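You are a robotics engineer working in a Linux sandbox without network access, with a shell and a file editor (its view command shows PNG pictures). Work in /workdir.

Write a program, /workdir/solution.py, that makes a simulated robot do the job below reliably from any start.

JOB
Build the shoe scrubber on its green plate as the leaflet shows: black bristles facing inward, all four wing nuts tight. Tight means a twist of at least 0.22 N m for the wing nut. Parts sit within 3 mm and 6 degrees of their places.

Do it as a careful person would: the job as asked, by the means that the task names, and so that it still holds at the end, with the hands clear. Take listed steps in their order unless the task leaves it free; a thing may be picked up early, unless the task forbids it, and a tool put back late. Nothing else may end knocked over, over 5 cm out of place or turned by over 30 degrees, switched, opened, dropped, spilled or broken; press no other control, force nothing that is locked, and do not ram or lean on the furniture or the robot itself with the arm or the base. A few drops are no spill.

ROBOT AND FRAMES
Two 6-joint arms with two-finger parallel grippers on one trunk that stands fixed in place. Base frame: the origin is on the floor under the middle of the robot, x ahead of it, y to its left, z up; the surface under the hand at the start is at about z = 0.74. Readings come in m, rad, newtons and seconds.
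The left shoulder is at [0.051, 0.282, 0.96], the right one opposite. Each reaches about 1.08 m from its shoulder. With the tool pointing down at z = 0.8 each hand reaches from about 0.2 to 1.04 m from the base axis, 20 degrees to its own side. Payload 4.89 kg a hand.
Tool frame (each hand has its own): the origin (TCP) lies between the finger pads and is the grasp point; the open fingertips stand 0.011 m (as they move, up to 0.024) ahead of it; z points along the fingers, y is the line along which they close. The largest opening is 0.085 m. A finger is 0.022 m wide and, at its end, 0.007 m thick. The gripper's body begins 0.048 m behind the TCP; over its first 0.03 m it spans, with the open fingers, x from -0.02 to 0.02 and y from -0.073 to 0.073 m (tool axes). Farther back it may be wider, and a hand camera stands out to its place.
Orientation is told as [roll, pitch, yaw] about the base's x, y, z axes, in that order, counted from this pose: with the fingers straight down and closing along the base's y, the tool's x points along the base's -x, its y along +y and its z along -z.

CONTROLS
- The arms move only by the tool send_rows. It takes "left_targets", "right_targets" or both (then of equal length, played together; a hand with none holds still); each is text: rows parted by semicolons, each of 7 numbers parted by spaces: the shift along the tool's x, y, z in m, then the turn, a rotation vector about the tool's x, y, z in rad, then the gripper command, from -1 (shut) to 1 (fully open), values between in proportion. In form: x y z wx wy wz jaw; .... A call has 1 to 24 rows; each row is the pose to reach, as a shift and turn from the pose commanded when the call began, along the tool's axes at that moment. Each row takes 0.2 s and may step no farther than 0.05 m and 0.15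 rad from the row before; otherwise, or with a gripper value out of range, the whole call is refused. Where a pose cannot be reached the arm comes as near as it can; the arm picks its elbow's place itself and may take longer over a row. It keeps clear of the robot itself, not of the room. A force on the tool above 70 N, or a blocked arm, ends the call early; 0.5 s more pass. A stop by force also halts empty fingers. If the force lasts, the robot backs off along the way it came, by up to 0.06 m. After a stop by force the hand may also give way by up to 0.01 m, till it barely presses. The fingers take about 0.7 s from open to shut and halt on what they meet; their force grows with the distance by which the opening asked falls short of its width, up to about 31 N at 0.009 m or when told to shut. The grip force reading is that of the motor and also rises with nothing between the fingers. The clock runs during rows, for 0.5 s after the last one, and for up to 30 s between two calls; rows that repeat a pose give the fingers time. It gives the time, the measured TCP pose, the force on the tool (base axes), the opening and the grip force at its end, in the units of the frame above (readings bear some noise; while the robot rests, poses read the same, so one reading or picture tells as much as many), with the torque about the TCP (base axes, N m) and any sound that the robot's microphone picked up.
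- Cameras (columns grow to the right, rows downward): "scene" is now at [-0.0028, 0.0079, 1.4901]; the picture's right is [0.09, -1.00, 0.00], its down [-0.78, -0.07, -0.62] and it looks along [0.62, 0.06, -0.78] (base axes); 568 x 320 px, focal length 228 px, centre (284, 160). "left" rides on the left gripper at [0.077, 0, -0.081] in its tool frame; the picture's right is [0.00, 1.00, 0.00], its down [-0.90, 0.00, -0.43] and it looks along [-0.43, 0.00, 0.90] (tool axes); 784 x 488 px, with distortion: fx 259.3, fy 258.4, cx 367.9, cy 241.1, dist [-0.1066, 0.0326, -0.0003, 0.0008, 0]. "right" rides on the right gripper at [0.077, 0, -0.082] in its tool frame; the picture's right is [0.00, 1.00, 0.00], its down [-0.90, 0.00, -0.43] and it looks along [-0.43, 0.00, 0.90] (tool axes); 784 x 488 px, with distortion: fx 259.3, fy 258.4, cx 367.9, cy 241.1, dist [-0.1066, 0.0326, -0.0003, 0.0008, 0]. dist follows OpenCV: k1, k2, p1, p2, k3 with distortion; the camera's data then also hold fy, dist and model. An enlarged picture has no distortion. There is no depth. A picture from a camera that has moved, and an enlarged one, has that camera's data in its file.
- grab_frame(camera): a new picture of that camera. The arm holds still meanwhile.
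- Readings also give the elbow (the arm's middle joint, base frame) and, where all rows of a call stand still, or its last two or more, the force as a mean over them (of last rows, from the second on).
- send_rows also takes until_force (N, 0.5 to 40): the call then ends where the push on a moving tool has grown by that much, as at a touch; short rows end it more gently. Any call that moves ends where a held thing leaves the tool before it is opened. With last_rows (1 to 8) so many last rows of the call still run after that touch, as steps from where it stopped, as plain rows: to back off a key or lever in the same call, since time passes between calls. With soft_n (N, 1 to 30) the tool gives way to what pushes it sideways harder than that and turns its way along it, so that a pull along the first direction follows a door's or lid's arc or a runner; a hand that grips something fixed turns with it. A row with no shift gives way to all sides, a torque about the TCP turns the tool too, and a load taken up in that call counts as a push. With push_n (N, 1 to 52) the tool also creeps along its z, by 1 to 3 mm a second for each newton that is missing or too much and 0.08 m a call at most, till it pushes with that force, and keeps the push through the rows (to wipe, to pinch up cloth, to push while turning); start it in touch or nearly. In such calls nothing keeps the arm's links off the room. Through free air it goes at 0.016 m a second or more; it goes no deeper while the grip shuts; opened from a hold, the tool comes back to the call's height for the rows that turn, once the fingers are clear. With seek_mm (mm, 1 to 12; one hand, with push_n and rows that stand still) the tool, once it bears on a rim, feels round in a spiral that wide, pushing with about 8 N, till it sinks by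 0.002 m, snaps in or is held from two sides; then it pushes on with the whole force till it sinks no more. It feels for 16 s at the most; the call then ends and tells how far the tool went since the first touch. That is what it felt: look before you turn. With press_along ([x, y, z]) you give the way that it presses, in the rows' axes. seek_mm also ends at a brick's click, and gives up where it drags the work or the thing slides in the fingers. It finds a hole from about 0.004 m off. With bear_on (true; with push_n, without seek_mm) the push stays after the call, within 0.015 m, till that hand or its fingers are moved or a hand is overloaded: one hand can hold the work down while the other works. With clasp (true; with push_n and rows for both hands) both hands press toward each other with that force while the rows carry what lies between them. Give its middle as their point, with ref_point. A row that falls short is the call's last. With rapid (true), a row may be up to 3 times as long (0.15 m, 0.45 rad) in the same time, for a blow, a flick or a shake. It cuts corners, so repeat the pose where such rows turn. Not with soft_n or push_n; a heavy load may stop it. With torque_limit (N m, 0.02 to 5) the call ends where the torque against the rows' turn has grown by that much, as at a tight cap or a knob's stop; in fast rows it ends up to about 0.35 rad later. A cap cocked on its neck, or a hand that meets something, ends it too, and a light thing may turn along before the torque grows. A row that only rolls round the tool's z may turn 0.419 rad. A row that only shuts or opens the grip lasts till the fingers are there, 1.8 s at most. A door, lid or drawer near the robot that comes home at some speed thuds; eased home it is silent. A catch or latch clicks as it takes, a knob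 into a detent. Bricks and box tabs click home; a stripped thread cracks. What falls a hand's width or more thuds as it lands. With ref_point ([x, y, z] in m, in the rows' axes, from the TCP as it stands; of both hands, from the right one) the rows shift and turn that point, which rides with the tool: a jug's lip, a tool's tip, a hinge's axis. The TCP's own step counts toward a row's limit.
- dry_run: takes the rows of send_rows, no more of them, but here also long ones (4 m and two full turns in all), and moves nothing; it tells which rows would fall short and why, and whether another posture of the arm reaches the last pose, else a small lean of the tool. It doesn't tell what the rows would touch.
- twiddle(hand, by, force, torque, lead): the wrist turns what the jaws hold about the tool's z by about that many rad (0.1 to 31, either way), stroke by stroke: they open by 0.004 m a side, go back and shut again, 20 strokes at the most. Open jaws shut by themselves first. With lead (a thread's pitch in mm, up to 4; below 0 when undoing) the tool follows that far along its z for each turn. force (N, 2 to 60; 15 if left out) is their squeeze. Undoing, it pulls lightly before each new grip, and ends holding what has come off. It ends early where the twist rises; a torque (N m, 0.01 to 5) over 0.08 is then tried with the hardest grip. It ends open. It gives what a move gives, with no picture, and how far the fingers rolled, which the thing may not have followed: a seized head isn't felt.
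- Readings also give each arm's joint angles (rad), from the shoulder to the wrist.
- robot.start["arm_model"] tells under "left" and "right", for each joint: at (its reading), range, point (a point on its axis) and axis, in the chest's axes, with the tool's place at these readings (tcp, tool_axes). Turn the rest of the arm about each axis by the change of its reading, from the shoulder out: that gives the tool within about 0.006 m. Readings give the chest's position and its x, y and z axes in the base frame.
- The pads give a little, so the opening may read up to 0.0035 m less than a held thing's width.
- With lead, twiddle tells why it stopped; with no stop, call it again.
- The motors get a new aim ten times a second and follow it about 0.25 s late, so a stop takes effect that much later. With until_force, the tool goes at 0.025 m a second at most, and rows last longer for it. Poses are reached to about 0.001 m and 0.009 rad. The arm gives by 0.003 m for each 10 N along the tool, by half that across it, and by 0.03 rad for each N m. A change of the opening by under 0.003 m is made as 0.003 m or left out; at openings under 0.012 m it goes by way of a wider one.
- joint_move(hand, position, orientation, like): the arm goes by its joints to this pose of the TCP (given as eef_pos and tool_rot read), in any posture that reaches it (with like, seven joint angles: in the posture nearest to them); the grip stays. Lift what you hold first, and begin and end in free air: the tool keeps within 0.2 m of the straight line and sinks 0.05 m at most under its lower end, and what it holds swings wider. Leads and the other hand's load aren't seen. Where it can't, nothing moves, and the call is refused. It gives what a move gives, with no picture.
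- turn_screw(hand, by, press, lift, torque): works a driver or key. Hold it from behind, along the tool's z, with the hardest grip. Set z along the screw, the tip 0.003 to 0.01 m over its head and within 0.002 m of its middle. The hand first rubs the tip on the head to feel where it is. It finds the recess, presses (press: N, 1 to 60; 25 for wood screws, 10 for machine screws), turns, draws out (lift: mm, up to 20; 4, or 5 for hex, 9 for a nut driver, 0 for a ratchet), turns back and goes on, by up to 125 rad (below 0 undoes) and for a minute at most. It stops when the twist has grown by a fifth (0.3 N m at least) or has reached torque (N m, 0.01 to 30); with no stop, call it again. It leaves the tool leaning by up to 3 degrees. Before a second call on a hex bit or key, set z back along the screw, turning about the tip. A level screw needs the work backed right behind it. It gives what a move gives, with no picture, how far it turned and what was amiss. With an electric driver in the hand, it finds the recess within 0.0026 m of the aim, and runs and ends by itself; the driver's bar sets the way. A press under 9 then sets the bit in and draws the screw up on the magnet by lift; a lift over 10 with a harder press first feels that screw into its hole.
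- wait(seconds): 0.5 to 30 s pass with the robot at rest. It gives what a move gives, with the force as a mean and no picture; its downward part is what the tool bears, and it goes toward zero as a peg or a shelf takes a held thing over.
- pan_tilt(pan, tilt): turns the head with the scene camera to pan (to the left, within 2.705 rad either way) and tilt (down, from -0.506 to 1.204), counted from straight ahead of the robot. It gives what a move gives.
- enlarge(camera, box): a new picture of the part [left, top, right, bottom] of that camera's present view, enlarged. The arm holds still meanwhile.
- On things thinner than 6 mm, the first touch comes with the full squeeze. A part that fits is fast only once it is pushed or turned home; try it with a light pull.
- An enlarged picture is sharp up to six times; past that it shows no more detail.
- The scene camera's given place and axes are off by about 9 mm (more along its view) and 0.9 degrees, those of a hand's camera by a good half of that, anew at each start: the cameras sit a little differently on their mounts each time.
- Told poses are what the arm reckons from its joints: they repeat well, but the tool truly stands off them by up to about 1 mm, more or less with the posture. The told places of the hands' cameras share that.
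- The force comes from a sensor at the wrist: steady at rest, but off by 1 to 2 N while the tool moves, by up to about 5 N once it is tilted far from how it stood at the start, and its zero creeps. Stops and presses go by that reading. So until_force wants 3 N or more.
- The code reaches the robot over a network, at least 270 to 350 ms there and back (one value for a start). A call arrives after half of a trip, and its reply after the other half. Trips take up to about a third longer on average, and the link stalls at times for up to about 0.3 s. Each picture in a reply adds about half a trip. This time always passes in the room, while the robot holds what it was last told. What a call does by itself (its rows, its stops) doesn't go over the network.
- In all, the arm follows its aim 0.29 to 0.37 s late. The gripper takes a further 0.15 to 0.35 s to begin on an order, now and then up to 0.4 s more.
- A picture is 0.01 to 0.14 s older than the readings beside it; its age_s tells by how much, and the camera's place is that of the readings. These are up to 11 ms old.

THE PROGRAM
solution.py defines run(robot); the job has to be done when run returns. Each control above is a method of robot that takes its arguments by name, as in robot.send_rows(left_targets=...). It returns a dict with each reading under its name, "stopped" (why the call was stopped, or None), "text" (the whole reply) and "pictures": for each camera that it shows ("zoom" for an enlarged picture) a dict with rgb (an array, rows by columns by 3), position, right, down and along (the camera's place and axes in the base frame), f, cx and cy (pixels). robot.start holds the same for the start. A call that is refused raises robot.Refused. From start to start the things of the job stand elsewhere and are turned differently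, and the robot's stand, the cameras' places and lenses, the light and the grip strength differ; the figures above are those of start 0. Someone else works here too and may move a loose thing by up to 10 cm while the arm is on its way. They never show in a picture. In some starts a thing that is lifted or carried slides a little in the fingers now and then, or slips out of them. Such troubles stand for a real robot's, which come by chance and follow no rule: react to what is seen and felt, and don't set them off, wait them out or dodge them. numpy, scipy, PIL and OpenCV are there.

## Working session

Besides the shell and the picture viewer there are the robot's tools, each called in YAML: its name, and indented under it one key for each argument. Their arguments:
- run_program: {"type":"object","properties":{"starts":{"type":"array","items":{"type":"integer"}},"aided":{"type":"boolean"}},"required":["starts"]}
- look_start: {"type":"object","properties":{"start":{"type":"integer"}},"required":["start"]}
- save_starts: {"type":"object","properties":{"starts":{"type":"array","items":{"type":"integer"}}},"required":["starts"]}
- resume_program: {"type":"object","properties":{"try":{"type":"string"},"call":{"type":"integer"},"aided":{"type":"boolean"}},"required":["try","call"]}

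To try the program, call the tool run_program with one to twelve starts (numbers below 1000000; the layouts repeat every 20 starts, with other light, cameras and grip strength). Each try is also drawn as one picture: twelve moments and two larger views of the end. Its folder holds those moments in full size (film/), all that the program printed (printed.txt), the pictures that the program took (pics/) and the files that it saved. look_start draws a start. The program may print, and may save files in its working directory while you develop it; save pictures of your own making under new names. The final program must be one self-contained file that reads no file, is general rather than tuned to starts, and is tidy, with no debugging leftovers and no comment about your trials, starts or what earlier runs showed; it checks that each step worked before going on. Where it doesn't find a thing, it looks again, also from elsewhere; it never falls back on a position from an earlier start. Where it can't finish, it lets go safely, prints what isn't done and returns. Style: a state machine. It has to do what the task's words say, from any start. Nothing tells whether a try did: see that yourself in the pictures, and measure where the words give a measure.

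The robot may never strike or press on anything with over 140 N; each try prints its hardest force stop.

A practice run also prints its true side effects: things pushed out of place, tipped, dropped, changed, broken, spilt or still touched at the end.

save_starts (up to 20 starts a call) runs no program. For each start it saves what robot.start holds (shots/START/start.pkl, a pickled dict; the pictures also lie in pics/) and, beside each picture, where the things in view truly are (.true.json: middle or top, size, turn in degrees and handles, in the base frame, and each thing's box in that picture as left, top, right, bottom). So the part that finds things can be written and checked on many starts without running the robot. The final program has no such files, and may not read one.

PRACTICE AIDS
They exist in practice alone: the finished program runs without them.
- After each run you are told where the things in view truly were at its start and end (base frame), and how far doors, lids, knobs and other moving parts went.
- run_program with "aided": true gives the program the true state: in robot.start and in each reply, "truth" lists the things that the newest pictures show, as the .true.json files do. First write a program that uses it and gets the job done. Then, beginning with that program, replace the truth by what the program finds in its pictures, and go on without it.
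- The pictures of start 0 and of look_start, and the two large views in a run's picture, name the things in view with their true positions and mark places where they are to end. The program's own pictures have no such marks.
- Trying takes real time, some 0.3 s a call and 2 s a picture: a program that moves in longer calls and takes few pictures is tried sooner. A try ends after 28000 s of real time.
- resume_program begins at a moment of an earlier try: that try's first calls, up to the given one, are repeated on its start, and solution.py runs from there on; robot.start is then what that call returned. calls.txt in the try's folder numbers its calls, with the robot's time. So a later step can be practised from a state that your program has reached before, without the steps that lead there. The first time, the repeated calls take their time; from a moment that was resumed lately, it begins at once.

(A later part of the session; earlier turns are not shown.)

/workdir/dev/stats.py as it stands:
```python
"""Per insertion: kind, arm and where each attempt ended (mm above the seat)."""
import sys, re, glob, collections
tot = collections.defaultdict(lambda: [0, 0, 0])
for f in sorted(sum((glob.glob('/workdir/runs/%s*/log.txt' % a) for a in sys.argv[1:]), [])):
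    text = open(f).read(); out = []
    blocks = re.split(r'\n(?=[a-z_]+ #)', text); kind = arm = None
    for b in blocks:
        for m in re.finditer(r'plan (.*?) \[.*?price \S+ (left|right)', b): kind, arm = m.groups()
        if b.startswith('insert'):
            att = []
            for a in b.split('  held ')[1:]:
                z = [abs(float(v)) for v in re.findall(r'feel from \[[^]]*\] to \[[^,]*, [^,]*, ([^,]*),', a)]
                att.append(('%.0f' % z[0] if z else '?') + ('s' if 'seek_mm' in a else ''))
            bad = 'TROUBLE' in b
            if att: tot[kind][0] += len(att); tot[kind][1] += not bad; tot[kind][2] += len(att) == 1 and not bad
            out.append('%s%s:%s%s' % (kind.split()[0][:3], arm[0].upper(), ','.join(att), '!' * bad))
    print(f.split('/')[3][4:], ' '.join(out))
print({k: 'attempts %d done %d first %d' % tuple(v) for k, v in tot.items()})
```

run_program:
  starts: [47,58,42,45,46,49,50,52]
  aided: true

```text
start 47: the program ran to its end; ended at 3223 s after 1372 calls; force stops 0; side effects: none; picture: runs/023_start47/film.png
truly, at the start (base frame, m): green scrubber plate middle [0.797, 0.059, 0.789], turned -87.0 degrees; red bottom brush middle [0.822, 0.232, 0.769], turned -90.0 degrees; red bottom brush middle [0.822, 0.296, 0.769], turned -90.0 degrees; red bottom brush middle [0.918, 0.347, 0.769], turned 86.0 degrees; scraper bar middle [0.863, 0.428, 0.766], turned 174.0 degrees; black side brush middle [0.822, -0.13, 0.764], turned -90.0 degrees; scraper bar middle [0.844, -0.33, 0.766], turned -155.0 degrees; black side brush middle [0.822, -0.22, 0.764], turned -90.0 degrees; spacer sleeve middle [0.715, 0.362, 0.764], turned -78.0 degrees; spacer sleeve middle [0.703, 0.402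, 0.764], turned 110.0 degrees; spacer sleeve middle [0.589, 0.409, 0.755], turned -138.0 degrees; spacer sleeve middle [0.629, 0.434, 0.755], turned 178.0 degrees; wing nut middle [0.618, -0.238, 0.748], turned -178.0 degrees; wing nut middle [0.587, -0.138, 0.748], turned -114.0 degrees; wing nut middle [0.612, -0.196, 0.748], turned 29.0 degrees; wing nut middle [0.685, -0.231, 0.757], turned 15.0 degrees
truly, at the end (base frame, m): green scrubber plate middle [0.773, 0.06, 0.789], turned -86.0 degrees; red bottom brush middle [0.769, 0.111, 0.77], turned -86.0 degrees; red bottom brush middle [0.775, 0.011, 0.77], turned -86.0 degrees; red bottom brush middle [0.772, 0.061, 0.77], turned 94.0 degrees; scraper bar middle [0.69, 0.055, 0.775], turned 94.0 degrees; black side brush middle [0.768, 0.141, 0.807], turned -86.0 degrees; scraper bar middle [0.856, 0.065, 0.775], turned -86.0 degrees; black side brush middle [0.778, -0.019, 0.807], turned 94.0 degrees; spacer sleeve middle [0.696, -0.038, 0.777], turned -47.0 degrees; spacer sleeve middle [0.862, -0.027, 0.777], turned 99.0 degrees; spacer sleeve middle [0.849, 0.158, 0.777], turned 179.0 degrees; spacer sleeve middle [0.684, 0.147, 0.777], turned 152.0 degrees; wing nut middle [0.862, -0.027, 0.833], turned -126.0 degrees; wing nut middle [0.696, -0.038, 0.833], turned -97.0 degrees; wing nut middle [0.849, 0.159, 0.833], turned -94.0 degrees; wing nut middle [0.683, 0.148, 0.833], turned -98.0 degrees
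draw_near: the arm fell short
red brush built in
draw_near: the arm fell short
red brush built in
insert: the plate is not where it was
insert: the plate is not where it was
insert: the plate is not where it was
insert: the plate is not where it was
insert: the plate is not where it was
insert: the plate is not where it was
insert: the plate is not where it was
insert: the plate is not where it was
insert: the plate is not where it was
draw_near: the arm fell short
red brush built in
scraper bar built in
scraper bar built in
sleeve built in
sleeve built in
sleeve built in
sleeve built in
side brush built in
side brush built in
wing nut built in
wing nut built in
wing nut built in
wing nut built in
The shoe scrubber is built.

start 58: the program ran to its end; ended at 2921 s after 1221 calls; force stops 0; side effects: none; picture: runs/023_start58/film.png
truly, at the start (base frame, m): green scrubber plate middle [0.607, -0.046, 0.789], turned 165.0 degrees; red bottom brush middle [0.622, 0.132, 0.769], turned -90.0 degrees; red bottom brush middle [0.622, 0.196, 0.769], turned -90.0 degrees; red bottom brush middle [0.622, 0.26, 0.769], turned -90.0 degrees; scraper bar middle [0.62, 0.33, 0.766], turned 0.0 degrees; black side brush middle [0.622, -0.229, 0.764], turned -90.0 degrees; scraper bar middle [0.62, -0.42, 0.766], turned 0.0 degrees; black side brush middle [0.665, -0.335, 0.764], turned 88.0 degrees; spacer sleeve middle [0.48, 0.323, 0.764], turned -90.0 degrees; spacer sleeve middle [0.402, 0.132, 0.755], turned 150.0 degrees; spacer sleeve middle [0.474, 0.157, 0.764], turned -178.0 degrees; spacer sleeve middle [0.406, 0.183, 0.755], turned 7.0 degrees; wing nut middle [0.467, -0.404, 0.757], turned -106.0 degrees; wing nut middle [0.421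, -0.459, 0.748], turned -11.0 degrees; wing nut middle [0.48, -0.351, 0.76], turned 0.0 degrees; wing nut middle [0.44, -0.293, 0.748], turned -118.0 degrees
truly, at the end (base frame, m): green scrubber plate middle [0.607, -0.046, 0.789], turned 165.0 degrees; red bottom brush middle [0.655, -0.059, 0.77], turned -15.0 degrees; red bottom brush middle [0.606, -0.046, 0.77], turned -15.0 degrees; red bottom brush middle [0.558, -0.034, 0.77], turned 166.0 degrees; scraper bar middle [0.586, -0.126, 0.775], turned -14.0 degrees; black side brush middle [0.53, -0.027, 0.807], turned -15.0 degrees; scraper bar middle [0.628, 0.034, 0.775], turned -15.0 degrees; black side brush middle [0.684, -0.066, 0.807], turned 165.0 degrees; spacer sleeve middle [0.496, -0.103, 0.777], turned -134.0 degrees; spacer sleeve middle [0.719, 0.011, 0.777], turned 165.0 degrees; spacer sleeve middle [0.538, 0.058, 0.777], turned 180.0 degrees; spacer sleeve middle [0.677, -0.149, 0.777], turned -38.0 degrees; wing nut middle [0.428, -0.413, 0.747], turned -134.0 degrees; wing nut middle [0.538, 0.058, 0.833], turned 124.0 degrees; wing nut middle [0.676, -0.15, 0.833], turned -9.0 degrees; wing nut middle [0.496, -0.103, 0.833], turned 167.0 degrees
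insert: the red brush does not go home
red brush built in
pick: the red brush has moved
red brush built in
insert: the red brush does not go home
red brush built in
scraper bar built in
scraper bar built in
sleeve built in
sleeve built in
sleeve built in
sleeve built in
side brush built in
verify: the side brush is not home
pick: the side brush does not come up
side brush built in
wing nut built in
set_down: stopped in row 12 (right hand): the held thing left the tool; the commanded pose is now the measured one
set_down: stopped in row 5 (right hand): the held thing left the tool; the commanded pose is now the measured one
wing nut built in
pick: the jaws did not shut on the wing nut as they should
pick: the jaws did not shut on the wing nut as they should
wing nut built in
choose: no wing nut is in sight
choose: no wing nut is in sight
choose: no wing nut is in sight
inspect: the wing nut is not where it was

start 42: the program ran to its end; ended at 2325 s after 971 calls; force stops 0; side effects: none; picture: runs/023_start42/film.png
truly, at the start (base frame, m): green scrubber plate middle [0.691, 0.067, 0.789], turned 3.0 degrees; red bottom brush middle [0.772, 0.232, 0.769], turned -90.0 degrees; red bottom brush middle [0.772, 0.296, 0.769], turned -90.0 degrees; red bottom brush middle [0.772, 0.36, 0.769], turned -90.0 degrees; scraper bar middle [0.831, 0.442, 0.766], turned 179.0 degrees; black side brush middle [0.772, -0.13, 0.764], turned -90.0 degrees; scraper bar middle [0.797, -0.338, 0.766], turned -158.0 degrees; black side brush middle [0.85, -0.222, 0.764], turned -106.0 degrees; spacer sleeve middle [0.483, 0.243, 0.755], turned 23.0 degrees; spacer sleeve middle [0.558, 0.273, 0.755], turned 150.0 degrees; spacer sleeve middle [0.571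, 0.409, 0.749], turned 96.0 degrees; spacer sleeve middle [0.605, 0.335, 0.764], turned -160.0 degrees; wing nut middle [0.554, -0.128, 0.748], turned -166.0 degrees; wing nut middle [0.554, -0.316, 0.748], turned -145.0 degrees; wing nut middle [0.619, -0.24, 0.757], turned -125.0 degrees; wing nut middle [0.63, -0.313, 0.76], turned 0.0 degrees
truly, at the end (base frame, m): green scrubber plate middle [0.691, 0.067, 0.789], turned 3.0 degrees; red bottom brush middle [0.641, 0.064, 0.77], turned -177.0 degrees; red bottom brush middle [0.741, 0.07, 0.77], turned -177.0 degrees; red bottom brush middle [0.69, 0.067, 0.77], turned 3.0 degrees; scraper bar middle [0.686, 0.15, 0.775], turned -176.0 degrees; black side brush middle [0.771, 0.072, 0.807], turned -177.0 degrees; scraper bar middle [0.695, -0.016, 0.775], turned -177.0 degrees; black side brush middle [0.612, 0.062, 0.807], turned 3.0 degrees; spacer sleeve middle [0.603, -0.021, 0.777], turned -3.0 degrees; spacer sleeve middle [0.593, 0.144, 0.777], turned 145.0 degrees; spacer sleeve middle [0.789, -0.011, 0.777], turned 145.0 degrees; spacer sleeve middle [0.779, 0.154, 0.777], turned -170.0 degrees; wing nut middle [0.788, -0.011, 0.833], turned -8.0 degrees; wing nut middle [0.779, 0.155, 0.833], turned 84.0 degrees; wing nut middle [0.593, 0.144, 0.833], turned 81.0 degrees; wing nut middle [0.603, -0.021, 0.833], turned -6.0 degrees
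insert: the red brush does not go home
red brush built in
red brush built in
red brush built in
scraper bar built in
scraper bar built in
sleeve built in
sleeve built in
sleeve built in
sleeve built in
side brush built in
side brush built in
wing nut built in
wing nut built in
wing nut built in
set_down: the wing nut did not meet the table
wing nut built in
The shoe scrubber is built.

start 45: the program ran to its end; ended at 2376 s after 1012 calls; force stops 0; side effects: none; picture: runs/023_start45/film.png
truly, at the start (base frame, m): green scrubber plate middle [0.735, -0.046, 0.789], turned -91.0 degrees; red bottom brush middle [0.778, 0.133, 0.769], turned -86.0 degrees; red bottom brush middle [0.774, 0.197, 0.769], turned -86.0 degrees; red bottom brush middle [0.769, 0.261, 0.769], turned -86.0 degrees; scraper bar middle [0.847, 0.357, 0.766], turned -160.0 degrees; black side brush middle [0.772, -0.245, 0.764], turned -102.0 degrees; scraper bar middle [0.77, -0.42, 0.766], turned 0.0 degrees; black side brush middle [0.872, -0.366, 0.764], turned 91.0 degrees; spacer sleeve middle [0.582, 0.196, 0.749], turned 93.0 degrees; spacer sleeve middle [0.664, 0.296, 0.764], turned -175.0 degrees; spacer sleeve middle [0.582, 0.176, 0.749], turned 98.0 degrees; spacer sleeve middle [0.636, 0.128, 0.764], turned -86.0 degrees; wing nut middle [0.57, -0.284, 0.748], turned -92.0 degrees; wing nut middle [0.553, -0.456, 0.748], turned 46.0 degrees; wing nut middle [0.534, -0.228, 0.748], turned -81.0 degrees; wing nut middle [0.612, -0.46, 0.748], turned -176.0 degrees
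truly, at the end (base frame, m): green scrubber plate middle [0.735, -0.046, 0.789], turned -91.0 degrees; red bottom brush middle [0.734, -0.096, 0.77], turned -91.0 degrees; red bottom brush middle [0.737, 0.004, 0.77], turned -91.0 degrees; red bottom brush middle [0.736, -0.046, 0.77], turned -91.0 degrees; scraper bar middle [0.653, -0.044, 0.775], turned 89.0 degrees; black side brush middle [0.737, 0.033, 0.807], turned -91.0 degrees; scraper bar middle [0.818, -0.047, 0.775], turned 89.0 degrees; black side brush middle [0.734, -0.126, 0.807], turned 89.0 degrees; spacer sleeve middle [0.816, -0.141, 0.777], turned 141.0 degrees; spacer sleeve middle [0.82, 0.045, 0.777], turned 170.0 degrees; spacer sleeve middle [0.651, -0.137, 0.777], turned 142.0 degrees; spacer sleeve middle [0.654, 0.049, 0.777], turned -83.0 degrees; wing nut middle [0.651, -0.138, 0.833], turned -10.0 degrees; wing nut middle [0.654, 0.048, 0.833], turned 51.0 degrees; wing nut middle [0.817, -0.141, 0.833], turned -13.0 degrees; wing nut middle [0.82, 0.045, 0.833], turned -44.0 degrees
red brush built in
red brush built in
red brush built in
insert: the scraper bar does not go home
set_down: stopped in row 1 (right hand): the held thing left the tool; the commanded pose is now the measured one
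scraper bar built in
scraper bar built in
sleeve built in
sleeve built in
insert: stopped in row 6 (right hand): the held thing left the tool; the commanded pose is now the measured one
sleeve built in
sleeve built in
side brush built in
side brush built in
wing nut built in
wing nut built in
wing nut built in
wing nut built in
The shoe scrubber is built.

start 46: the program ran to its end; ended at 2628 s after 1129 calls; force stops 0; side effects: none; picture: runs/023_start46/film.png
truly, at the start (base frame, m): green scrubber plate middle [0.57, 0.006, 0.789], turned -92.0 degrees; red bottom brush middle [0.622, 0.182, 0.769], turned -90.0 degrees; red bottom brush middle [0.622, 0.246, 0.769], turned -90.0 degrees; red bottom brush middle [0.622, 0.31, 0.769], turned -90.0 degrees; scraper bar middle [0.62, 0.38, 0.766], turned 0.0 degrees; black side brush middle [0.622, -0.179, 0.764], turned -90.0 degrees; scraper bar middle [0.62, -0.37, 0.766], turned 0.0 degrees; black side brush middle [0.622, -0.269, 0.764], turned -90.0 degrees; spacer sleeve middle [0.42, 0.344, 0.749], turned 96.0 degrees; spacer sleeve middle [0.379, 0.188, 0.755], turned 19.0 degrees; spacer sleeve middle [0.396, 0.367, 0.755], turned 49.0 degrees; spacer sleeve middle [0.359, 0.232, 0.755], turned 88.0 degrees; wing nut middle [0.433, -0.404, 0.748], turned 46.0 degrees; wing nut middle [0.382, -0.292, 0.748], turned 118.0 degrees; wing nut middle [0.464, -0.229, 0.757], turned 165.0 degrees; wing nut middle [0.426, -0.279, 0.748], turned 69.0 degrees
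truly, at the end (base frame, m): green scrubber plate middle [0.569, 0.006, 0.789], turned -92.0 degrees; red bottom brush middle [0.571, 0.056, 0.77], turned -92.0 degrees; red bottom brush middle [0.569, 0.007, 0.77], turned -92.0 degrees; red bottom brush middle [0.568, -0.044, 0.77], turned -92.0 degrees; scraper bar middle [0.487, 0.009, 0.775], turned -92.0 degrees; black side brush middle [0.573, 0.085, 0.807], turned -93.0 degrees; scraper bar middle [0.653, 0.003, 0.775], turned 88.0 degrees; black side brush middle [0.566, -0.074, 0.807], turned 87.0 degrees; spacer sleeve middle [0.648, -0.09, 0.777], turned -128.0 degrees; spacer sleeve middle [0.657, 0.096, 0.777], turned 33.0 degrees; spacer sleeve middle [0.483, -0.083, 0.777], turned 80.0 degrees; spacer sleeve middle [0.491, 0.102, 0.777], turned 87.0 degrees; wing nut middle [0.49, 0.103, 0.833], turned 136.0 degrees; wing nut middle [0.648, -0.09, 0.833], turned -15.0 degrees; wing nut middle [0.656, 0.096, 0.833], turned 137.0 degrees; wing nut middle [0.482, -0.083, 0.833], turned 3.0 degrees
red brush built in
red brush built in
red brush built in
scraper bar built in
scraper bar built in
sleeve built in
sleeve built in
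sleeve built in
set_down: the sleeve did not meet the table
set_down: stopped in row 24 (right hand): the held thing left the tool; the commanded pose is now the measured one
choose: no sleeve is in sight
sleeve built in
side brush built in
insert: the side brush does not go home
side brush built in
wing nut built in
wing nut built in
shove: there is no room to get at the wing nut
pick: the jaws did not shut on the wing nut as they should
wing nut built in
inspect: the wing nut is not where it was
wing nut built in
The shoe scrubber is built.

start 49: the program ran to its end; ended at 2329 s after 1012 calls; force stops 0; side effects: none; picture: runs/023_start49/film.png
truly, at the start (base frame, m): green scrubber plate middle [0.731, 0.067, 0.789], turned -1.0 degrees; red bottom brush middle [0.772, 0.232, 0.769], turned -90.0 degrees; red bottom brush middle [0.772, 0.296, 0.769], turned -90.0 degrees; red bottom brush middle [0.772, 0.36, 0.769], turned -90.0 degrees; scraper bar middle [0.77, 0.43, 0.766], turned 0.0 degrees; black side brush middle [0.772, -0.13, 0.764], turned -90.0 degrees; scraper bar middle [0.869, -0.339, 0.766], turned 34.0 degrees; black side brush middle [0.772, -0.22, 0.764], turned -90.0 degrees; spacer sleeve middle [0.631, 0.274, 0.764], turned 102.0 degrees; spacer sleeve middle [0.5, 0.43, 0.755], turned -83.0 degrees; spacer sleeve middle [0.467, 0.255, 0.755], turned -175.0 degrees; spacer sleeve middle [0.556, 0.322, 0.755], turned -67.0 degrees; wing nut middle [0.618, -0.358, 0.748], turned 9.0 degrees; wing nut middle [0.556, -0.293, 0.748], turned 168.0 degrees; wing nut middle [0.546, -0.117, 0.748], turned 166.0 degrees; wing nut middle [0.614, -0.274, 0.757], turned 54.0 degrees
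truly, at the end (base frame, m): green scrubber plate middle [0.731, 0.067, 0.789], turned -1.0 degrees; red bottom brush middle [0.781, 0.067, 0.77], turned -1.0 degrees; red bottom brush middle [0.73, 0.068, 0.77], turned 179.0 degrees; red bottom brush middle [0.68, 0.069, 0.77], turned 179.0 degrees; scraper bar middle [0.731, 0.151, 0.775], turned -1.0 degrees; black side brush middle [0.651, 0.068, 0.807], turned -1.0 degrees; scraper bar middle [0.729, -0.016, 0.775], turned -1.0 degrees; black side brush middle [0.811, 0.066, 0.807], turned 179.0 degrees; spacer sleeve middle [0.639, 0.152, 0.777], turned 87.0 degrees; spacer sleeve middle [0.825, 0.149, 0.777], turned -115.0 degrees; spacer sleeve middle [0.822, -0.017, 0.777], turned 155.0 degrees; spacer sleeve middle [0.636, -0.014, 0.777], turned -98.0 degrees; wing nut middle [0.825, 0.149, 0.833], turned 136.0 degrees; wing nut middle [0.639, 0.152, 0.833], turned -102.0 degrees; wing nut middle [0.636, -0.014, 0.833], turned 48.0 degrees; wing nut middle [0.822, -0.017, 0.833], turned 179.0 degrees
red brush built in
red brush built in
insert: stopped in row 4 (left hand): the held thing left the tool; the commanded pose is now the measured one
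red brush built in
scraper bar built in
scraper bar built in
sleeve built in
sleeve built in
sleeve built in
sleeve built in
insert: the side brush does not go home
side brush built in
pick: the side brush has moved
choose: no side brush is in sight
side brush built in
wing nut built in
wing nut built in
set_down: stopped in row 4 (right hand): the held thing left the tool; the commanded pose is now the measured one
wing nut built in
wing nut built in
The shoe scrubber is built.

start 50: the program ran to its end; ended at 2954 s after 1246 calls; force stops 0; side effects: none; picture: runs/023_start50/film.png
truly, at the start (base frame, m): green scrubber plate middle [0.698, 0.042, 0.789], turned -90.0 degrees; red bottom brush middle [0.722, 0.232, 0.769], turned -90.0 degrees; red bottom brush middle [0.722, 0.296, 0.769], turned -90.0 degrees; red bottom brush middle [0.722, 0.36, 0.769], turned -90.0 degrees; scraper bar middle [0.752, 0.458, 0.766], turned 158.0 degrees; black side brush middle [0.722, -0.129, 0.764], turned -90.0 degrees; scraper bar middle [0.72, -0.32, 0.766], turned 0.0 degrees; black side brush middle [0.722, -0.219, 0.764], turned -90.0 degrees; spacer sleeve middle [0.507, 0.259, 0.755], turned 143.0 degrees; spacer sleeve middle [0.575, 0.41, 0.764], turned 132.0 degrees; spacer sleeve middle [0.383, 0.354, 0.755], turned 54.0 degrees; spacer sleeve middle [0.531, 0.352, 0.749], turned 93.0 degrees; wing nut middle [0.522, -0.295, 0.748], turned -115.0 degrees; wing nut middle [0.499, -0.149, 0.748], turned -121.0 degrees; wing nut middle [0.586, -0.387, 0.748], turned -141.0 degrees; wing nut middle [0.554, -0.137, 0.757], turned 93.0 degrees
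truly, at the end (base frame, m): green scrubber plate middle [0.698, 0.042, 0.789], turned -90.0 degrees; red bottom brush middle [0.698, 0.092, 0.77], turned -90.0 degrees; red bottom brush middle [0.698, -0.008, 0.77], turned -90.0 degrees; red bottom brush middle [0.697, 0.042, 0.77], turned -90.0 degrees; scraper bar middle [0.782, 0.042, 0.775], turned -90.0 degrees; black side brush middle [0.698, -0.038, 0.807], turned 90.0 degrees; scraper bar middle [0.614, 0.043, 0.775], turned 90.0 degrees; black side brush middle [0.698, 0.121, 0.807], turned -90.0 degrees; spacer sleeve middle [0.781, 0.136, 0.777], turned -140.0 degrees; spacer sleeve middle [0.614, 0.135, 0.777], turned 72.0 degrees; spacer sleeve middle [0.614, -0.051, 0.777], turned 8.0 degrees; spacer sleeve middle [0.781, -0.05, 0.777], turned -39.0 degrees; wing nut middle [0.615, 0.135, 0.833], turned -42.0 degrees; wing nut middle [0.781, -0.051, 0.833], turned 83.0 degrees; wing nut middle [0.615, -0.051, 0.833], turned 167.0 degrees; wing nut middle [0.781, 0.135, 0.833], turned 141.0 degrees
red brush built in
red brush built in
pick: the red brush has moved
red brush built in
scraper bar built in
pick: there is no free way for the left arm
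insert: stopped in row 5 (left hand): the held thing left the tool; the commanded pose is now the measured one
pick: there is no free way for the left arm
scraper bar built in
sleeve built in
sleeve built in
sleeve built in
set_down: stopped in row 20 (left hand): the held thing left the tool; the commanded pose is now the measured one
sleeve built in
side brush built in
insert: the side brush does not go home
side brush built in
wing nut built in
wing nut built in
shove: there is no room to get at the wing nut
shove: there is no room to get at the wing nut
shove: there is no room to get at the wing nut
shove: there is no room to get at the wing nut
shove: there is no room to get at the wing nut
wing nut built in
wing nut built in
The shoe scrubber is built.

start 52: the program ran to its end; ended at 2946 s after 1273 calls; force stops 0; side effects: none; picture: runs/023_start52/film.png
truly, at the start (base frame, m): green scrubber plate middle [0.687, 0.051, 0.789], turned -91.0 degrees; red bottom brush middle [0.724, 0.233, 0.769], turned -89.0 degrees; red bottom brush middle [0.723, 0.297, 0.769], turned -89.0 degrees; red bottom brush middle [0.722, 0.361, 0.769], turned -89.0 degrees; scraper bar middle [0.607, 0.493, 0.746], turned -178.0 degrees; black side brush middle [0.722, -0.129, 0.764], turned -90.0 degrees; scraper bar middle [0.766, -0.317, 0.766], turned 163.0 degrees; black side brush middle [0.722, -0.219, 0.764], turned -90.0 degrees; spacer sleeve middle [0.396, 0.23, 0.755], turned 65.0 degrees; spacer sleeve middle [0.579, 0.386, 0.764], turned -43.0 degrees; spacer sleeve middle [0.576, 0.337, 0.764], turned 98.0 degrees; spacer sleeve middle [0.476, 0.375, 0.755], turned 166.0 degrees; wing nut middle [0.534, -0.117, 0.747], turned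 -43.0 degrees; wing nut middle [0.49, -0.178, 0.748], turned -30.0 degrees; wing nut middle [0.564, -0.21, 0.757], turned 107.0 degrees; wing nut middle [0.564, -0.374, 0.748], turned 53.0 degrees
truly, at the end (base frame, m): green scrubber plate middle [0.687, 0.051, 0.789], turned -91.0 degrees; red bottom brush middle [0.686, 0.002, 0.77], turned -91.0 degrees; red bottom brush middle [0.687, 0.102, 0.77], turned -91.0 degrees; red bottom brush middle [0.686, 0.052, 0.77], turned -91.0 degrees; scraper bar middle [0.77, 0.051, 0.775], turned 89.0 degrees; black side brush middle [0.686, -0.028, 0.807], turned 89.0 degrees; scraper bar middle [0.604, 0.053, 0.775], turned -91.0 degrees; black side brush middle [0.688, 0.131, 0.807], turned -91.0 degrees; spacer sleeve middle [0.602, -0.041, 0.777], turned 49.0 degrees; spacer sleeve middle [0.771, 0.144, 0.777], turned -103.0 degrees; spacer sleeve middle [0.769, -0.042, 0.777], turned 69.0 degrees; spacer sleeve middle [0.605, 0.146, 0.777], turned 140.0 degrees; wing nut middle [0.769, -0.043, 0.833], turned 161.0 degrees; wing nut middle [0.605, 0.145, 0.833], turned -41.0 degrees; wing nut middle [0.771, 0.143, 0.833], turned 140.0 degrees; wing nut middle [0.603, -0.041, 0.833], turned 3.0 degrees
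red brush built in
red brush built in
red brush built in
insert: the scraper bar does not go home
scraper bar built in
insert: the scraper bar does not go home
insert: the scraper bar does not go home
scraper bar built in
sleeve built in
sleeve built in
sleeve built in
sleeve built in
verify: the side brush is not home
side brush built in
insert: the side brush does not go home
side brush built in
wing nut built in
wing nut built in
inspect: the wing nut is not where it was
wing nut built in
wing nut built in
The shoe scrubber is built.
```

```bash
cd /workdir; diff -q dev/p5_job.py dev_v21/p5_job.py; grep -n "draw_near" -A7 runs/023_start47/log.txt | cut -c1-250 | head -60; grep -n "plate is not where" -B4 runs/023_start47/log.txt | cut -c1-200 | head -50; cd dev; python stats.py 023
```

```text
58:draw_near #75 t=204 cpu=53 mem=336
59-  feel from [-30.0, -1.7, 0.2, -0.0, 0.0, 0.0] to [-6.6, 1.4, -2.4, 2.0, -21.0, -2.0] True [17.5, -0.8, 0.0]
60-  jaws 52.0 52.3
61-  TROUBLE the arm fell short
62-recover #78 t=210 cpu=53 mem=336
63-  feel from [0.0, -0.1, 29.8, 0.0, 0.0, 0.0] to [-0.3, -0.2, -0.3, 0.0, 0.0, 0.0] False [-0.4, -0.8, -0.7]
64-  feel from [0.1, -0.1, 33.0, -0.0, 0.0, 0.0] to [-0.1, 0.2, -0.4, -0.0, 0.0, 0.0] False [-0.1, -0.7, -0.6]
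65-  feel from [-0.0, -0.0, -0.2, -0.7, 0.5, -1.1] to [-0.1, -0.0, -0.2, -0.7, 0.5, -1.1] False [0.5, -0.1, 0.7]
--
118:draw_near #125 t=317 cpu=63 mem=336
119-  feel from [-15.0, -0.6, 0.3, 0.0, 0.0, 0.0] to [-5.9, -0.1, -3.4, 1.7, -23.0, -9.0] True [18.3, -1.3, 0.8]
120-  jaws 39.0 39.4
121-  TROUBLE the arm fell short
122-recover #128 t=323 cpu=63 mem=336
123-  feel from [0.1, 0.1, 29.8, -0.0, 0.0, 0.0] to [-0.2, 0.1, -0.1, -0.0, 0.0, 0.0] False [0.0, -0.6, -0.7]
124-  feel from [0.6, 0.1, 35.7, -0.0, 0.0, 0.0] to [-0.1, 0.3, 0.0, -0.0, 0.0, 0.0] False [-0.5, -0.6, -0.7]
125-  feel from [-0.3, -0.0, -0.3, 2.0, 1.9, -1.8] to [-0.3, -0.0, -0.3, 2.0, 1.9, -1.8] False [0.4, 0.6, 1.3]
--
613:draw_near #574 t=1317 cpu=130 mem=342
614-  feel from [-5.0, -0.2, 0.3, -0.0, 0.0, 0.0] to [0.0, -0.4, -0.0, -0.0, 0.0, 0.0] False [-0.1, -0.5, 1.5]
615-  jaws 39.0 39.4
616-survey #577 t=1321 cpu=130 mem=342
617-  jaws 85.2 85.0
618-  plate share 0.37 moved [5.8] [0.1, 0.5, -0.0] at [767.0, 58.0, 788.0] tilt 0 err [-6.8, -2.2, -1.3] true tilt 0
619-  plate share 0.35 moved [-9.6] [-1.8, -2.5, 0.0] at [789.0, 50.0, 788.0] tilt 0 err [14.8, -10.2, -1.2] true tilt 0
620-  plate share 0.33 moved [3.5] [-0.9, -0.6, -0.0] at [788.0, 77.0, 788.0] tilt 0 err [14.0, 16.6, -1.3] true tilt 0
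--
691:draw_near #650 t=1507 cpu=157 mem=342
692-  feel from [-9.8, -0.7, 1.9, 0.0, 0.0, 0.0] to [-6.5, -0.7, -3.3, 2.4, -20.0, 1.9] True [16.6, 2.4, 2.8]
693-  jaws 39.0 39.4
694-  TROUBLE the arm fell short
695-recover #653 t=1513 cpu=157 mem=342
696-  feel from [0.1, 0.1, 0.1, -1.4, 0.5, 0.0] to [0.1, 0.1, 0.1, -1.4, 0.5, 0.0] False [0.2, -0.3, 0.1]
697-  feel from [-0.0, -0.0, 30.0, 0.0, -0.0, 0.0] to [-0.9, 0.2, 0.3, 0.0, -0.0, 0.0] False [-1.1, -0.1, 0.0]
698-  feel from [5.2, -0.0, 28.9, 0.0, -0.0, 0.0] to [-0.4, 0.3, -0.0, 0.0, -0.0, 0.0] False [-0.4, -0.3, 0.0]
166-carry #168 t=415 cpu=72 mem=342
167-insert #168 t=415 cpu=72 mem=342
168-  held True share 0.76 off [-0.2, -0.0, 0.1, 0.4, 28.6, -2.8] w 32.0 at [772.0, 40.0, 883.0] tilt 1 err [0.5, -0.2, 0.1] true tilt 0
169-  plate share 0.32 moved [-4.9] [0.3, 0.3, 0.0] at [771.0, 60.0, 788.0] tilt 0 err [-3.1, -0.1, -1.2] true tilt 0
170:  TROUBLE the plate is not where it was
--
215-carry #211 t=508 cpu=78 mem=342
216-insert #211 t=508 cpu=79 mem=342
217-  held True share 0.89 off [-0.3, 0.1, -0.1, 1.1, -2.1, 5.0] w 32.0 at [772.0, 41.0, 883.0] tilt 0 err [-0.6, -1.3, -0.2] true tilt 0
218-  plate share 0.26 moved [-1.5] [0.3, 0.1, 0.1] at [771.0, 60.0, 788.0] tilt 0 err [-3.0, -0.5, -1.2] true tilt 0
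219:  TROUBLE the plate is not where it was
--
264-carry #255 t=603 cpu=85 mem=342
265-insert #255 t=603 cpu=85 mem=342
266-  held True share 0.83 off [0.3, 0.2, -0.1, -0.4, 1.2, 6.9] w 32.0 at [774.0, 41.0, 882.0] tilt 0 err [-0.4, 0.7, -0.6] true tilt 1
267-  plate share 0.30 moved [0.6] [0.9, -0.1, -0.0] at [772.0, 59.0, 788.0] tilt 0 err [-2.3, -0.8, -1.3] true tilt 0
268:  TROUBLE the plate is not where it was
--
313-carry #301 t=707 cpu=91 mem=342
314-insert #301 t=707 cpu=91 mem=342
315-  held True share 0.89 off [0.3, -0.0, -0.1, 0.7, 0.3, -2.8] w 32.0 at [771.0, 37.0, 883.0] tilt 0 err [-0.3, -0.6, -0.1] true tilt 0
316-  plate share 0.31 moved [3.2] [-0.1, 0.5, 0.0] at [771.0, 59.0, 788.0] tilt 0 err [-3.0, -0.7, -1.2] true tilt 0
317:  TROUBLE the plate is not where it was
--
362-carry #346 t=811 cpu=97 mem=342
363-insert #346 t=811 cpu=97 mem=342
364-  held True share 0.83 off [0.0, -0.0, 0.3, 0.8, 20.4, -3.9] w 32.0 at [772.0, 39.0, 883.0] tilt 1 err [-0.1, -0.0, 0.8] true tilt 0
365-  plate share 0.34 moved [1.2] [-0.3, 0.4, 0.1] at [771.0, 59.0, 788.0] tilt 0 err [-3.3, -0.9, -1.2] true tilt 0
366:  TROUBLE the plate is not where it was
--
411-carry #389 t=903 cpu=103 mem=342
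412-insert #389 t=903 cpu=104 mem=342
413-  held True share 0.88 off [-0.5, 0.2, 0.5, 1.2, -4.5, 4.4] w 32.0 at [773.0, 39.0, 882.0] tilt 0 err [-0.4, -1.0, 0.1] true tilt 0
414-  plate share 0.27 moved [-0.4] [0.0, 0.1, 0.0] at [771.0, 59.0, 788.0] tilt 0 err [-2.6, -1.3, -1.2] true tilt 0
415:  TROUBLE the plate is not where it was
--
460-carry #433 t=999 cpu=110 mem=342
461-insert #433 t=999 cpu=110 mem=342
462-  held True share 0.88 off [1.3, 0.1, 0.1, 0.6, -2.8, 0.7] w 32.0 at [774.0, 39.0, 883.0] tilt 0 err [-0.0, 0.1, -0.3] true tilt 0
463-  plate share 0.31 moved [-2.7] [0.4, -0.1, -0.1] at [772.0, 58.0, 788.0] tilt 0 err [-2.4, -1.9, -1.3] true tilt 0
464:  TROUBLE the plate is not where it was
--
509-carry #479 t=1105 cpu=116 mem=342
510-insert #479 t=1105 cpu=116 mem=342
511-  held True share 0.93 off [-0.2, -0.0, 0.0, 0.1, 0.0, 0.2] w 32.0 at [771.0, 37.0, 883.0] tilt 0 err [-0.6, -0.4, 0.2] true tilt 0
512-  plate share 0.28 moved [0.1] [-0.4, -0.3, 0.0] at [771.0, 58.0, 788.0] tilt 0 err [-2.8, -2.4, -1.2] true tilt 0
513:  TROUBLE the plate is not where it was
--
558-carry #524 t=1208 cpu=122 mem=342
559-insert #524 t=1208 cpu=122 mem=342
start42 redL:15,10,8,17,15,14! redL:5 redL:10,13,5 redL:10,9,4 scrL:4 scrR:4 sleL:4 sleL:78s sleL:4 sleR:5 sidR:48,32,49,33,4 sidR:49,50,50,48,49,4 winR:18s winL:18s winL:12 winR:12
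start45 redL:5 redL:5 redL:10,8,7 scrR:84,85,83,83,83,81! scrL:4 scrR:85,83,73,82,82,3 sleL:4 sleL:4 sleR:! sleR:4 sleR:4 sidR:4 sidR:4 winR:20s winR:12 winR:12 winL:12
start46 redL:5 redL:5 redL:6 scrR:81,66,68 scrL:65,4 sleL:4 sleL:4 sleL:4 sleR:17 sidR:50,50,32,50,50,4 sidR:51,48,51,50,33,50! sidL:31 winR:11 winR:19s winL:11 winL:18s
start47 redL:5 redL:4 redL:?! redR:?! redR:?! redL:?! redL:?! redR:?! redR:?! redL:?! redL:?! redR:5 redR:0,1,1 scrL:66,83,4 scrR:62,63,80,58,4 sleL:4 sleL:4 sleL:4 sleL:3 sidR:50,48,50,4 sidR:29 winR:19s winL:12 winL:15 winR:18s
start49 redL:5 redL:5 redL:! redL:5 scrL:57 scrR:64,5 sleL:4 sleL:67,4 sleL:39 sleL:5 sidR:32,49,50,31,49,31! sidR:50,50,4 sidL:30,3 winR:12 winL:12 winR:11 winL:11
start50 redL:5 redL:5 redL:7 scrR:82,72,84,84,83,3 scrL:! scrL:4 sleL:4 sleL:3 sleL:4 sleR:4 sidR:31,4 sidR:50,50,48,50,50,50! sidL:31,4 winL:18s winR:18s winR:21s winL:11
start52 redL:5 redL:5 redL:5 scrR:84,84,84,65,65,83! scrL:3 scrL:84,84,84,66,84,84! scrL:65,65,84,61,66,66! scrL:83,4 sleL:5 sleL:4 sleL:4 sleL:4 sidR:25 sidL:4 sidR:50,50,50,32,50,50! sidL:26,3 winL:12 winR:19s winL:12 winR:20s
start58 redL:11,16,17,17,18,10! redL:5 redR:10,11,6 redR:14,15,14,20,20,20! redR:11,12,7 scrL:4 scrR:3 sleL:5 sleL:61 sleL:5 sleR:4 sidR:32,32,4 sidR:31 sidL:3 winR:18s winL:20s winR:20s
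{'red brush': 'attempts 64 done 25 first 19', 'scraper bar': 'attempts 61 done 16 first 8', 'sleeve': 'attempts 33 done 32 first 31', 'side brush': 'attempts 67 done 18 first 8', 'wing nut': 'attempts 31 done 31 first 31'}
```

```bash
cd /workdir; sed -n 45,170p runs/023_start47/log.txt | grep -v "^    [a-z]\|feel from\|jaws" | cut -c1-200; sed -n 596,660p runs/023_start47/log.txt | grep -v "^    [a-z]\|feel from\|jaws" | cut -c1-200; ls runs/023_start47/o_01[3-7]*
```

```text
  settle red brush q 0.72 moved [0.1, 0.5, -0.0] at [918.0, 347.0, 770.0] tilt 0 err [-0.3, -0.3, 0.7] true tilt 0
carry #68 t=187 cpu=53 mem=336
insert #68 t=187 cpu=53 mem=336
  held True share 0.77 off [0.1, -0.0, -0.5, -0.1, 3.0, 0.4] w 32.0 at [798.0, 28.0, 884.0] tilt 0 err [-0.4, 0.2, 0.7] true tilt 0
  plate share 0.70 moved [3.3] [-0.7, 0.4, -0.3] at [796.0, 58.0, 787.0] tilt 0 err [-0.7, -0.5, -1.5] true tilt 0
  plate share 0.82 moved [-0.0] [-0.1, 0.1, -0.0] at [796.0, 59.0, 787.0] tilt 0 err [-0.8, -0.5, -1.5] true tilt 0
draw_near #75 t=204 cpu=53 mem=336
  TROUBLE the arm fell short
recover #78 t=210 cpu=53 mem=336
choose #83 t=218 cpu=53 mem=336
survey #83 t=218 cpu=53 mem=336
  plate share 0.37 moved [-2.6] [0.2, 0.1, 0.0] at [773.0, 59.0, 788.0] tilt 0 err [-7.1, -1.3, -1.2] true tilt 0
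  plate share 0.24 moved [-2.8] [-1.6, -1.7, 0.0] at [793.0, 50.0, 788.0] tilt 0 err [13.5, -10.3, -1.2] true tilt 0
  plate share 0.24 moved [2.1] [-0.6, -0.9, 0.0] at [793.0, 75.0, 788.0] tilt 0 err [13.2, 15.4, -1.2] true tilt 0
  plate share 0.25 moved [3.0] [-1.8, -2.2, -0.0] at [771.0, 48.0, 788.0] tilt 0 err [-9.3, -11.9, -1.3] true tilt 0
  plate share 0.17 moved [-13.3] [-1.9, -0.1, -0.0] at [769.0, 75.0, 788.0] tilt 0 err [-10.5, 15.2, -1.3] true tilt 0
  plate share 0.82 moved [0.1] [-2.7, -4.0, 0.0] at [781.0, 59.0, 788.0] tilt 0 err [0.5, -0.7, -1.2] true tilt 0
  room {'right': -554.0, 'left': 662.0, 'front': 374.0, 'back': 1186.0, 'foot': 962.0, 'leaflet': [-142.0, 306.0]}
choose #101 t=252 cpu=58 mem=336
  plan red brush [780.0, 59.0, 771.0] price 29.8 right  tool z [-0.0, -0.01, -1.0] lean 0
inspect #101 t=252 cpu=59 mem=336
  examine red brush q 0.85 moved 0.8 at [779.0, 60.0, 771.0] tilt 0 err [0.0, -0.2, 1.0] true tilt 0
choose #105 t=267 cpu=60 mem=336
  plan red brush [822.0, 295.0, 769.0] price 12.5 left  tool z [0.0, 0.0, -1.0] lean 0
  plan red brush [822.0, 231.0, 770.0] price 12.4 left  tool z [0.0, -0.0, -1.0] lean 0
inspect #105 t=267 cpu=61 mem=336
  examine red brush q 0.67 moved 0.5 at [822.0, 232.0, 770.0] tilt 0 err [-0.4, -0.3, 0.5] true tilt 0
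  plan red brush [822.0, 232.0, 770.0] price 12.4 left  tool z [-0.0, -0.0, -1.0] lean 0
pick #110 t=285 cpu=62 mem=336
  settle red brush q 0.64 moved [-0.0, -0.3, -0.0] at [822.0, 231.0, 770.0] tilt 0 err [-0.4, -0.5, 0.5] true tilt 0
carry #118 t=303 cpu=63 mem=336
insert #118 t=303 cpu=63 mem=336
  held True share 0.82 off [-0.3, -0.1, -0.4, 0.9, 23.0, -6.5] w 32.0 at [780.0, 79.0, 884.0] tilt 1 err [0.3, -0.6, 0.9] true tilt 1
  plate share 0.74 moved [3.1] [-1.0, 0.3, 0.0] at [780.0, 60.0, 788.0] tilt 0 err [-0.4, -0.4, -1.2] true tilt 0
  plate share 0.89 moved [0.0] [0.0, -0.1, 0.0] at [780.0, 60.0, 788.0] tilt 0 err [-0.4, -0.5, -1.2] true tilt 0
draw_near #125 t=317 cpu=63 mem=336
  TROUBLE the arm fell short
recover #128 t=323 cpu=63 mem=336
choose #133 t=332 cpu=63 mem=336
survey #133 t=332 cpu=63 mem=336
  plate share 0.43 moved [-3.3] [0.2, 0.1, -0.0] at [771.0, 60.0, 788.0] tilt 0 err [-3.4, -0.4, -1.3] true tilt 0
  room {'right': -554.0, 'left': 662.0, 'front': 374.0, 'back': 1186.0, 'foot': 962.0, 'leaflet': [-142.0, 306.0]}
choose #151 t=366 cpu=68 mem=342
  plan red brush [770.0, 110.0, 772.0] price 19.1 left  tool z [0.0, 0.0, -1.0] lean 0
inspect #151 t=366 cpu=69 mem=342
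  examine red brush q 0.83 moved 1.1 at [770.0, 110.0, 771.0] tilt 0 err [-0.5, -1.0, 1.1] true tilt 0
choose #156 t=385 cpu=70 mem=342
  plan red brush [822.0, 295.0, 770.0] price 11.3 left  tool z [-0.0, -0.0, -1.0] lean 0
inspect #156 t=385 cpu=71 mem=342
  examine red brush q 0.75 moved 0.6 at [822.0, 295.0, 769.0] tilt 0 err [-0.4, -0.7, 0.5] true tilt 0
  plan red brush [822.0, 295.0, 769.0] price 11.3 left  tool z [0.0, 0.0, -1.0] lean 0
pick #160 t=397 cpu=72 mem=342
  settle red brush q 0.63 moved [-0.0, 0.0, -0.0] at [822.0, 295.0, 769.0] tilt 0 err [-0.5, -0.7, 0.5] true tilt 0
carry #168 t=415 cpu=72 mem=342
insert #168 t=415 cpu=72 mem=342
  held True share 0.76 off [-0.2, -0.0, 0.1, 0.4, 28.6, -2.8] w 32.0 at [772.0, 40.0, 883.0] tilt 1 err [0.5, -0.2, 0.1] true tilt 0
  plate share 0.32 moved [-4.9] [0.3, 0.3, 0.0] at [771.0, 60.0, 788.0] tilt 0 err [-3.1, -0.1, -1.2] true tilt 0
  TROUBLE the plate is not where it was
inspect #555 t=1267 cpu=126 mem=342
  examine red brush q 0.81 moved 1.4 at [522.0, 39.0, 761.0] tilt 0 err [0.4, -0.6, 0.7] true tilt 0
  plan red brush [522.0, 39.0, 761.0] price 21.7 right  tool z [-0.0, -0.0, -1.0] lean 0
pick #559 t=1281 cpu=128 mem=342
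  settle red brush q 0.76 moved [-0.8, -0.3, -0.0] at [522.0, 39.0, 761.0] tilt 0 err [-0.4, -0.9, 0.6] true tilt 0
carry #567 t=1301 cpu=129 mem=342
insert #567 t=1301 cpu=129 mem=342
  held True share 0.86 off [-0.1, 0.1, 7.3, 0.5, 62.4, 1.8] w 32.0 at [774.0, 36.0, 878.0] tilt 3 err [-0.3, -1.3, -5.1] true tilt 0
  plate share 0.37 moved [3.6] [-0.1, -0.2, -0.2] at [772.0, 57.0, 788.0] tilt 0 err [-1.9, -2.7, -1.4] true tilt 0
  plate share 0.21 moved [0.0] [0.0, 0.0, -0.0] at [772.0, 57.0, 788.0] tilt 0 err [-1.9, -2.7, -1.4] true tilt 0
draw_near #574 t=1317 cpu=130 mem=342
survey #577 t=1321 cpu=130 mem=342
  plate share 0.37 moved [5.8] [0.1, 0.5, -0.0] at [767.0, 58.0, 788.0] tilt 0 err [-6.8, -2.2, -1.3] true tilt 0
  plate share 0.35 moved [-9.6] [-1.8, -2.5, 0.0] at [789.0, 50.0, 788.0] tilt 0 err [14.8, -10.2, -1.2] true tilt 0
  plate share 0.33 moved [3.5] [-0.9, -0.6, -0.0] at [788.0, 77.0, 788.0] tilt 0 err [14.0, 16.6, -1.3] true tilt 0
  plate share 0.37 moved [-2.7] [-0.9, -1.6, -0.0] at [766.0, 49.0, 788.0] tilt 0 err [-7.5, -10.9, -1.3] true tilt 0
  plate share 0.30 moved [0.9] [-0.8, -1.5, 0.0] at [765.0, 74.0, 788.0] tilt 0 err [-9.2, 14.1, -1.2] true tilt 0
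  plate share 0.70 moved [1.6] [-3.1, -3.8, 0.0] at [775.0, 60.0, 788.0] tilt 0 err [1.1, 0.1, -1.2] true tilt 0
  room {'right': -554.0, 'left': 662.0, 'front': 374.0, 'back': 1186.0, 'foot': 962.0, 'leaflet': [-142.0, 306.0]}
choose #596 t=1362 cpu=149 mem=342
  plan red brush [770.0, 9.0, 777.0] price 69.2 right  tool z [0.3, 0.01, -0.96] lean 0
inspect #596 t=1362 cpu=149 mem=342
  examine red brush q 0.86 moved 1.3 at [769.0, 8.0, 778.0] tilt 0 err [-0.6, 0.3, 1.2] true tilt 0
  plan red brush [769.0, 8.0, 778.0] price 69.1 right  tool z [0.3, 0.01, -0.96] lean 0
pick #600 t=1389 cpu=151 mem=342
  settle red brush q 0.73 moved [-0.3, -0.6, -0.0] at [769.0, 8.0, 778.0] tilt 0 err [-0.9, -0.3, 1.2] true tilt 0
carry #608 t=1408 cpu=152 mem=342
set_down #608 t=1408 cpu=152 mem=342
  held True share 0.81 off [0.4, 0.1, 0.1, 0.6, -23.1, 3.6] w 32.0 at [505.0, -18.0, 883.0] tilt 1 err [-0.8, -1.8, 1.0] true tilt 0
runs/023_start47/o_0156_examine.jpg
runs/023_start47/o_0160_examine.jpg
runs/023_start47/o_0164_settle.jpg
runs/023_start47/o_0170_held.jpg
runs/023_start47/o_0171_plate.jpg
runs/023_start47/o_0177_held.jpg
```

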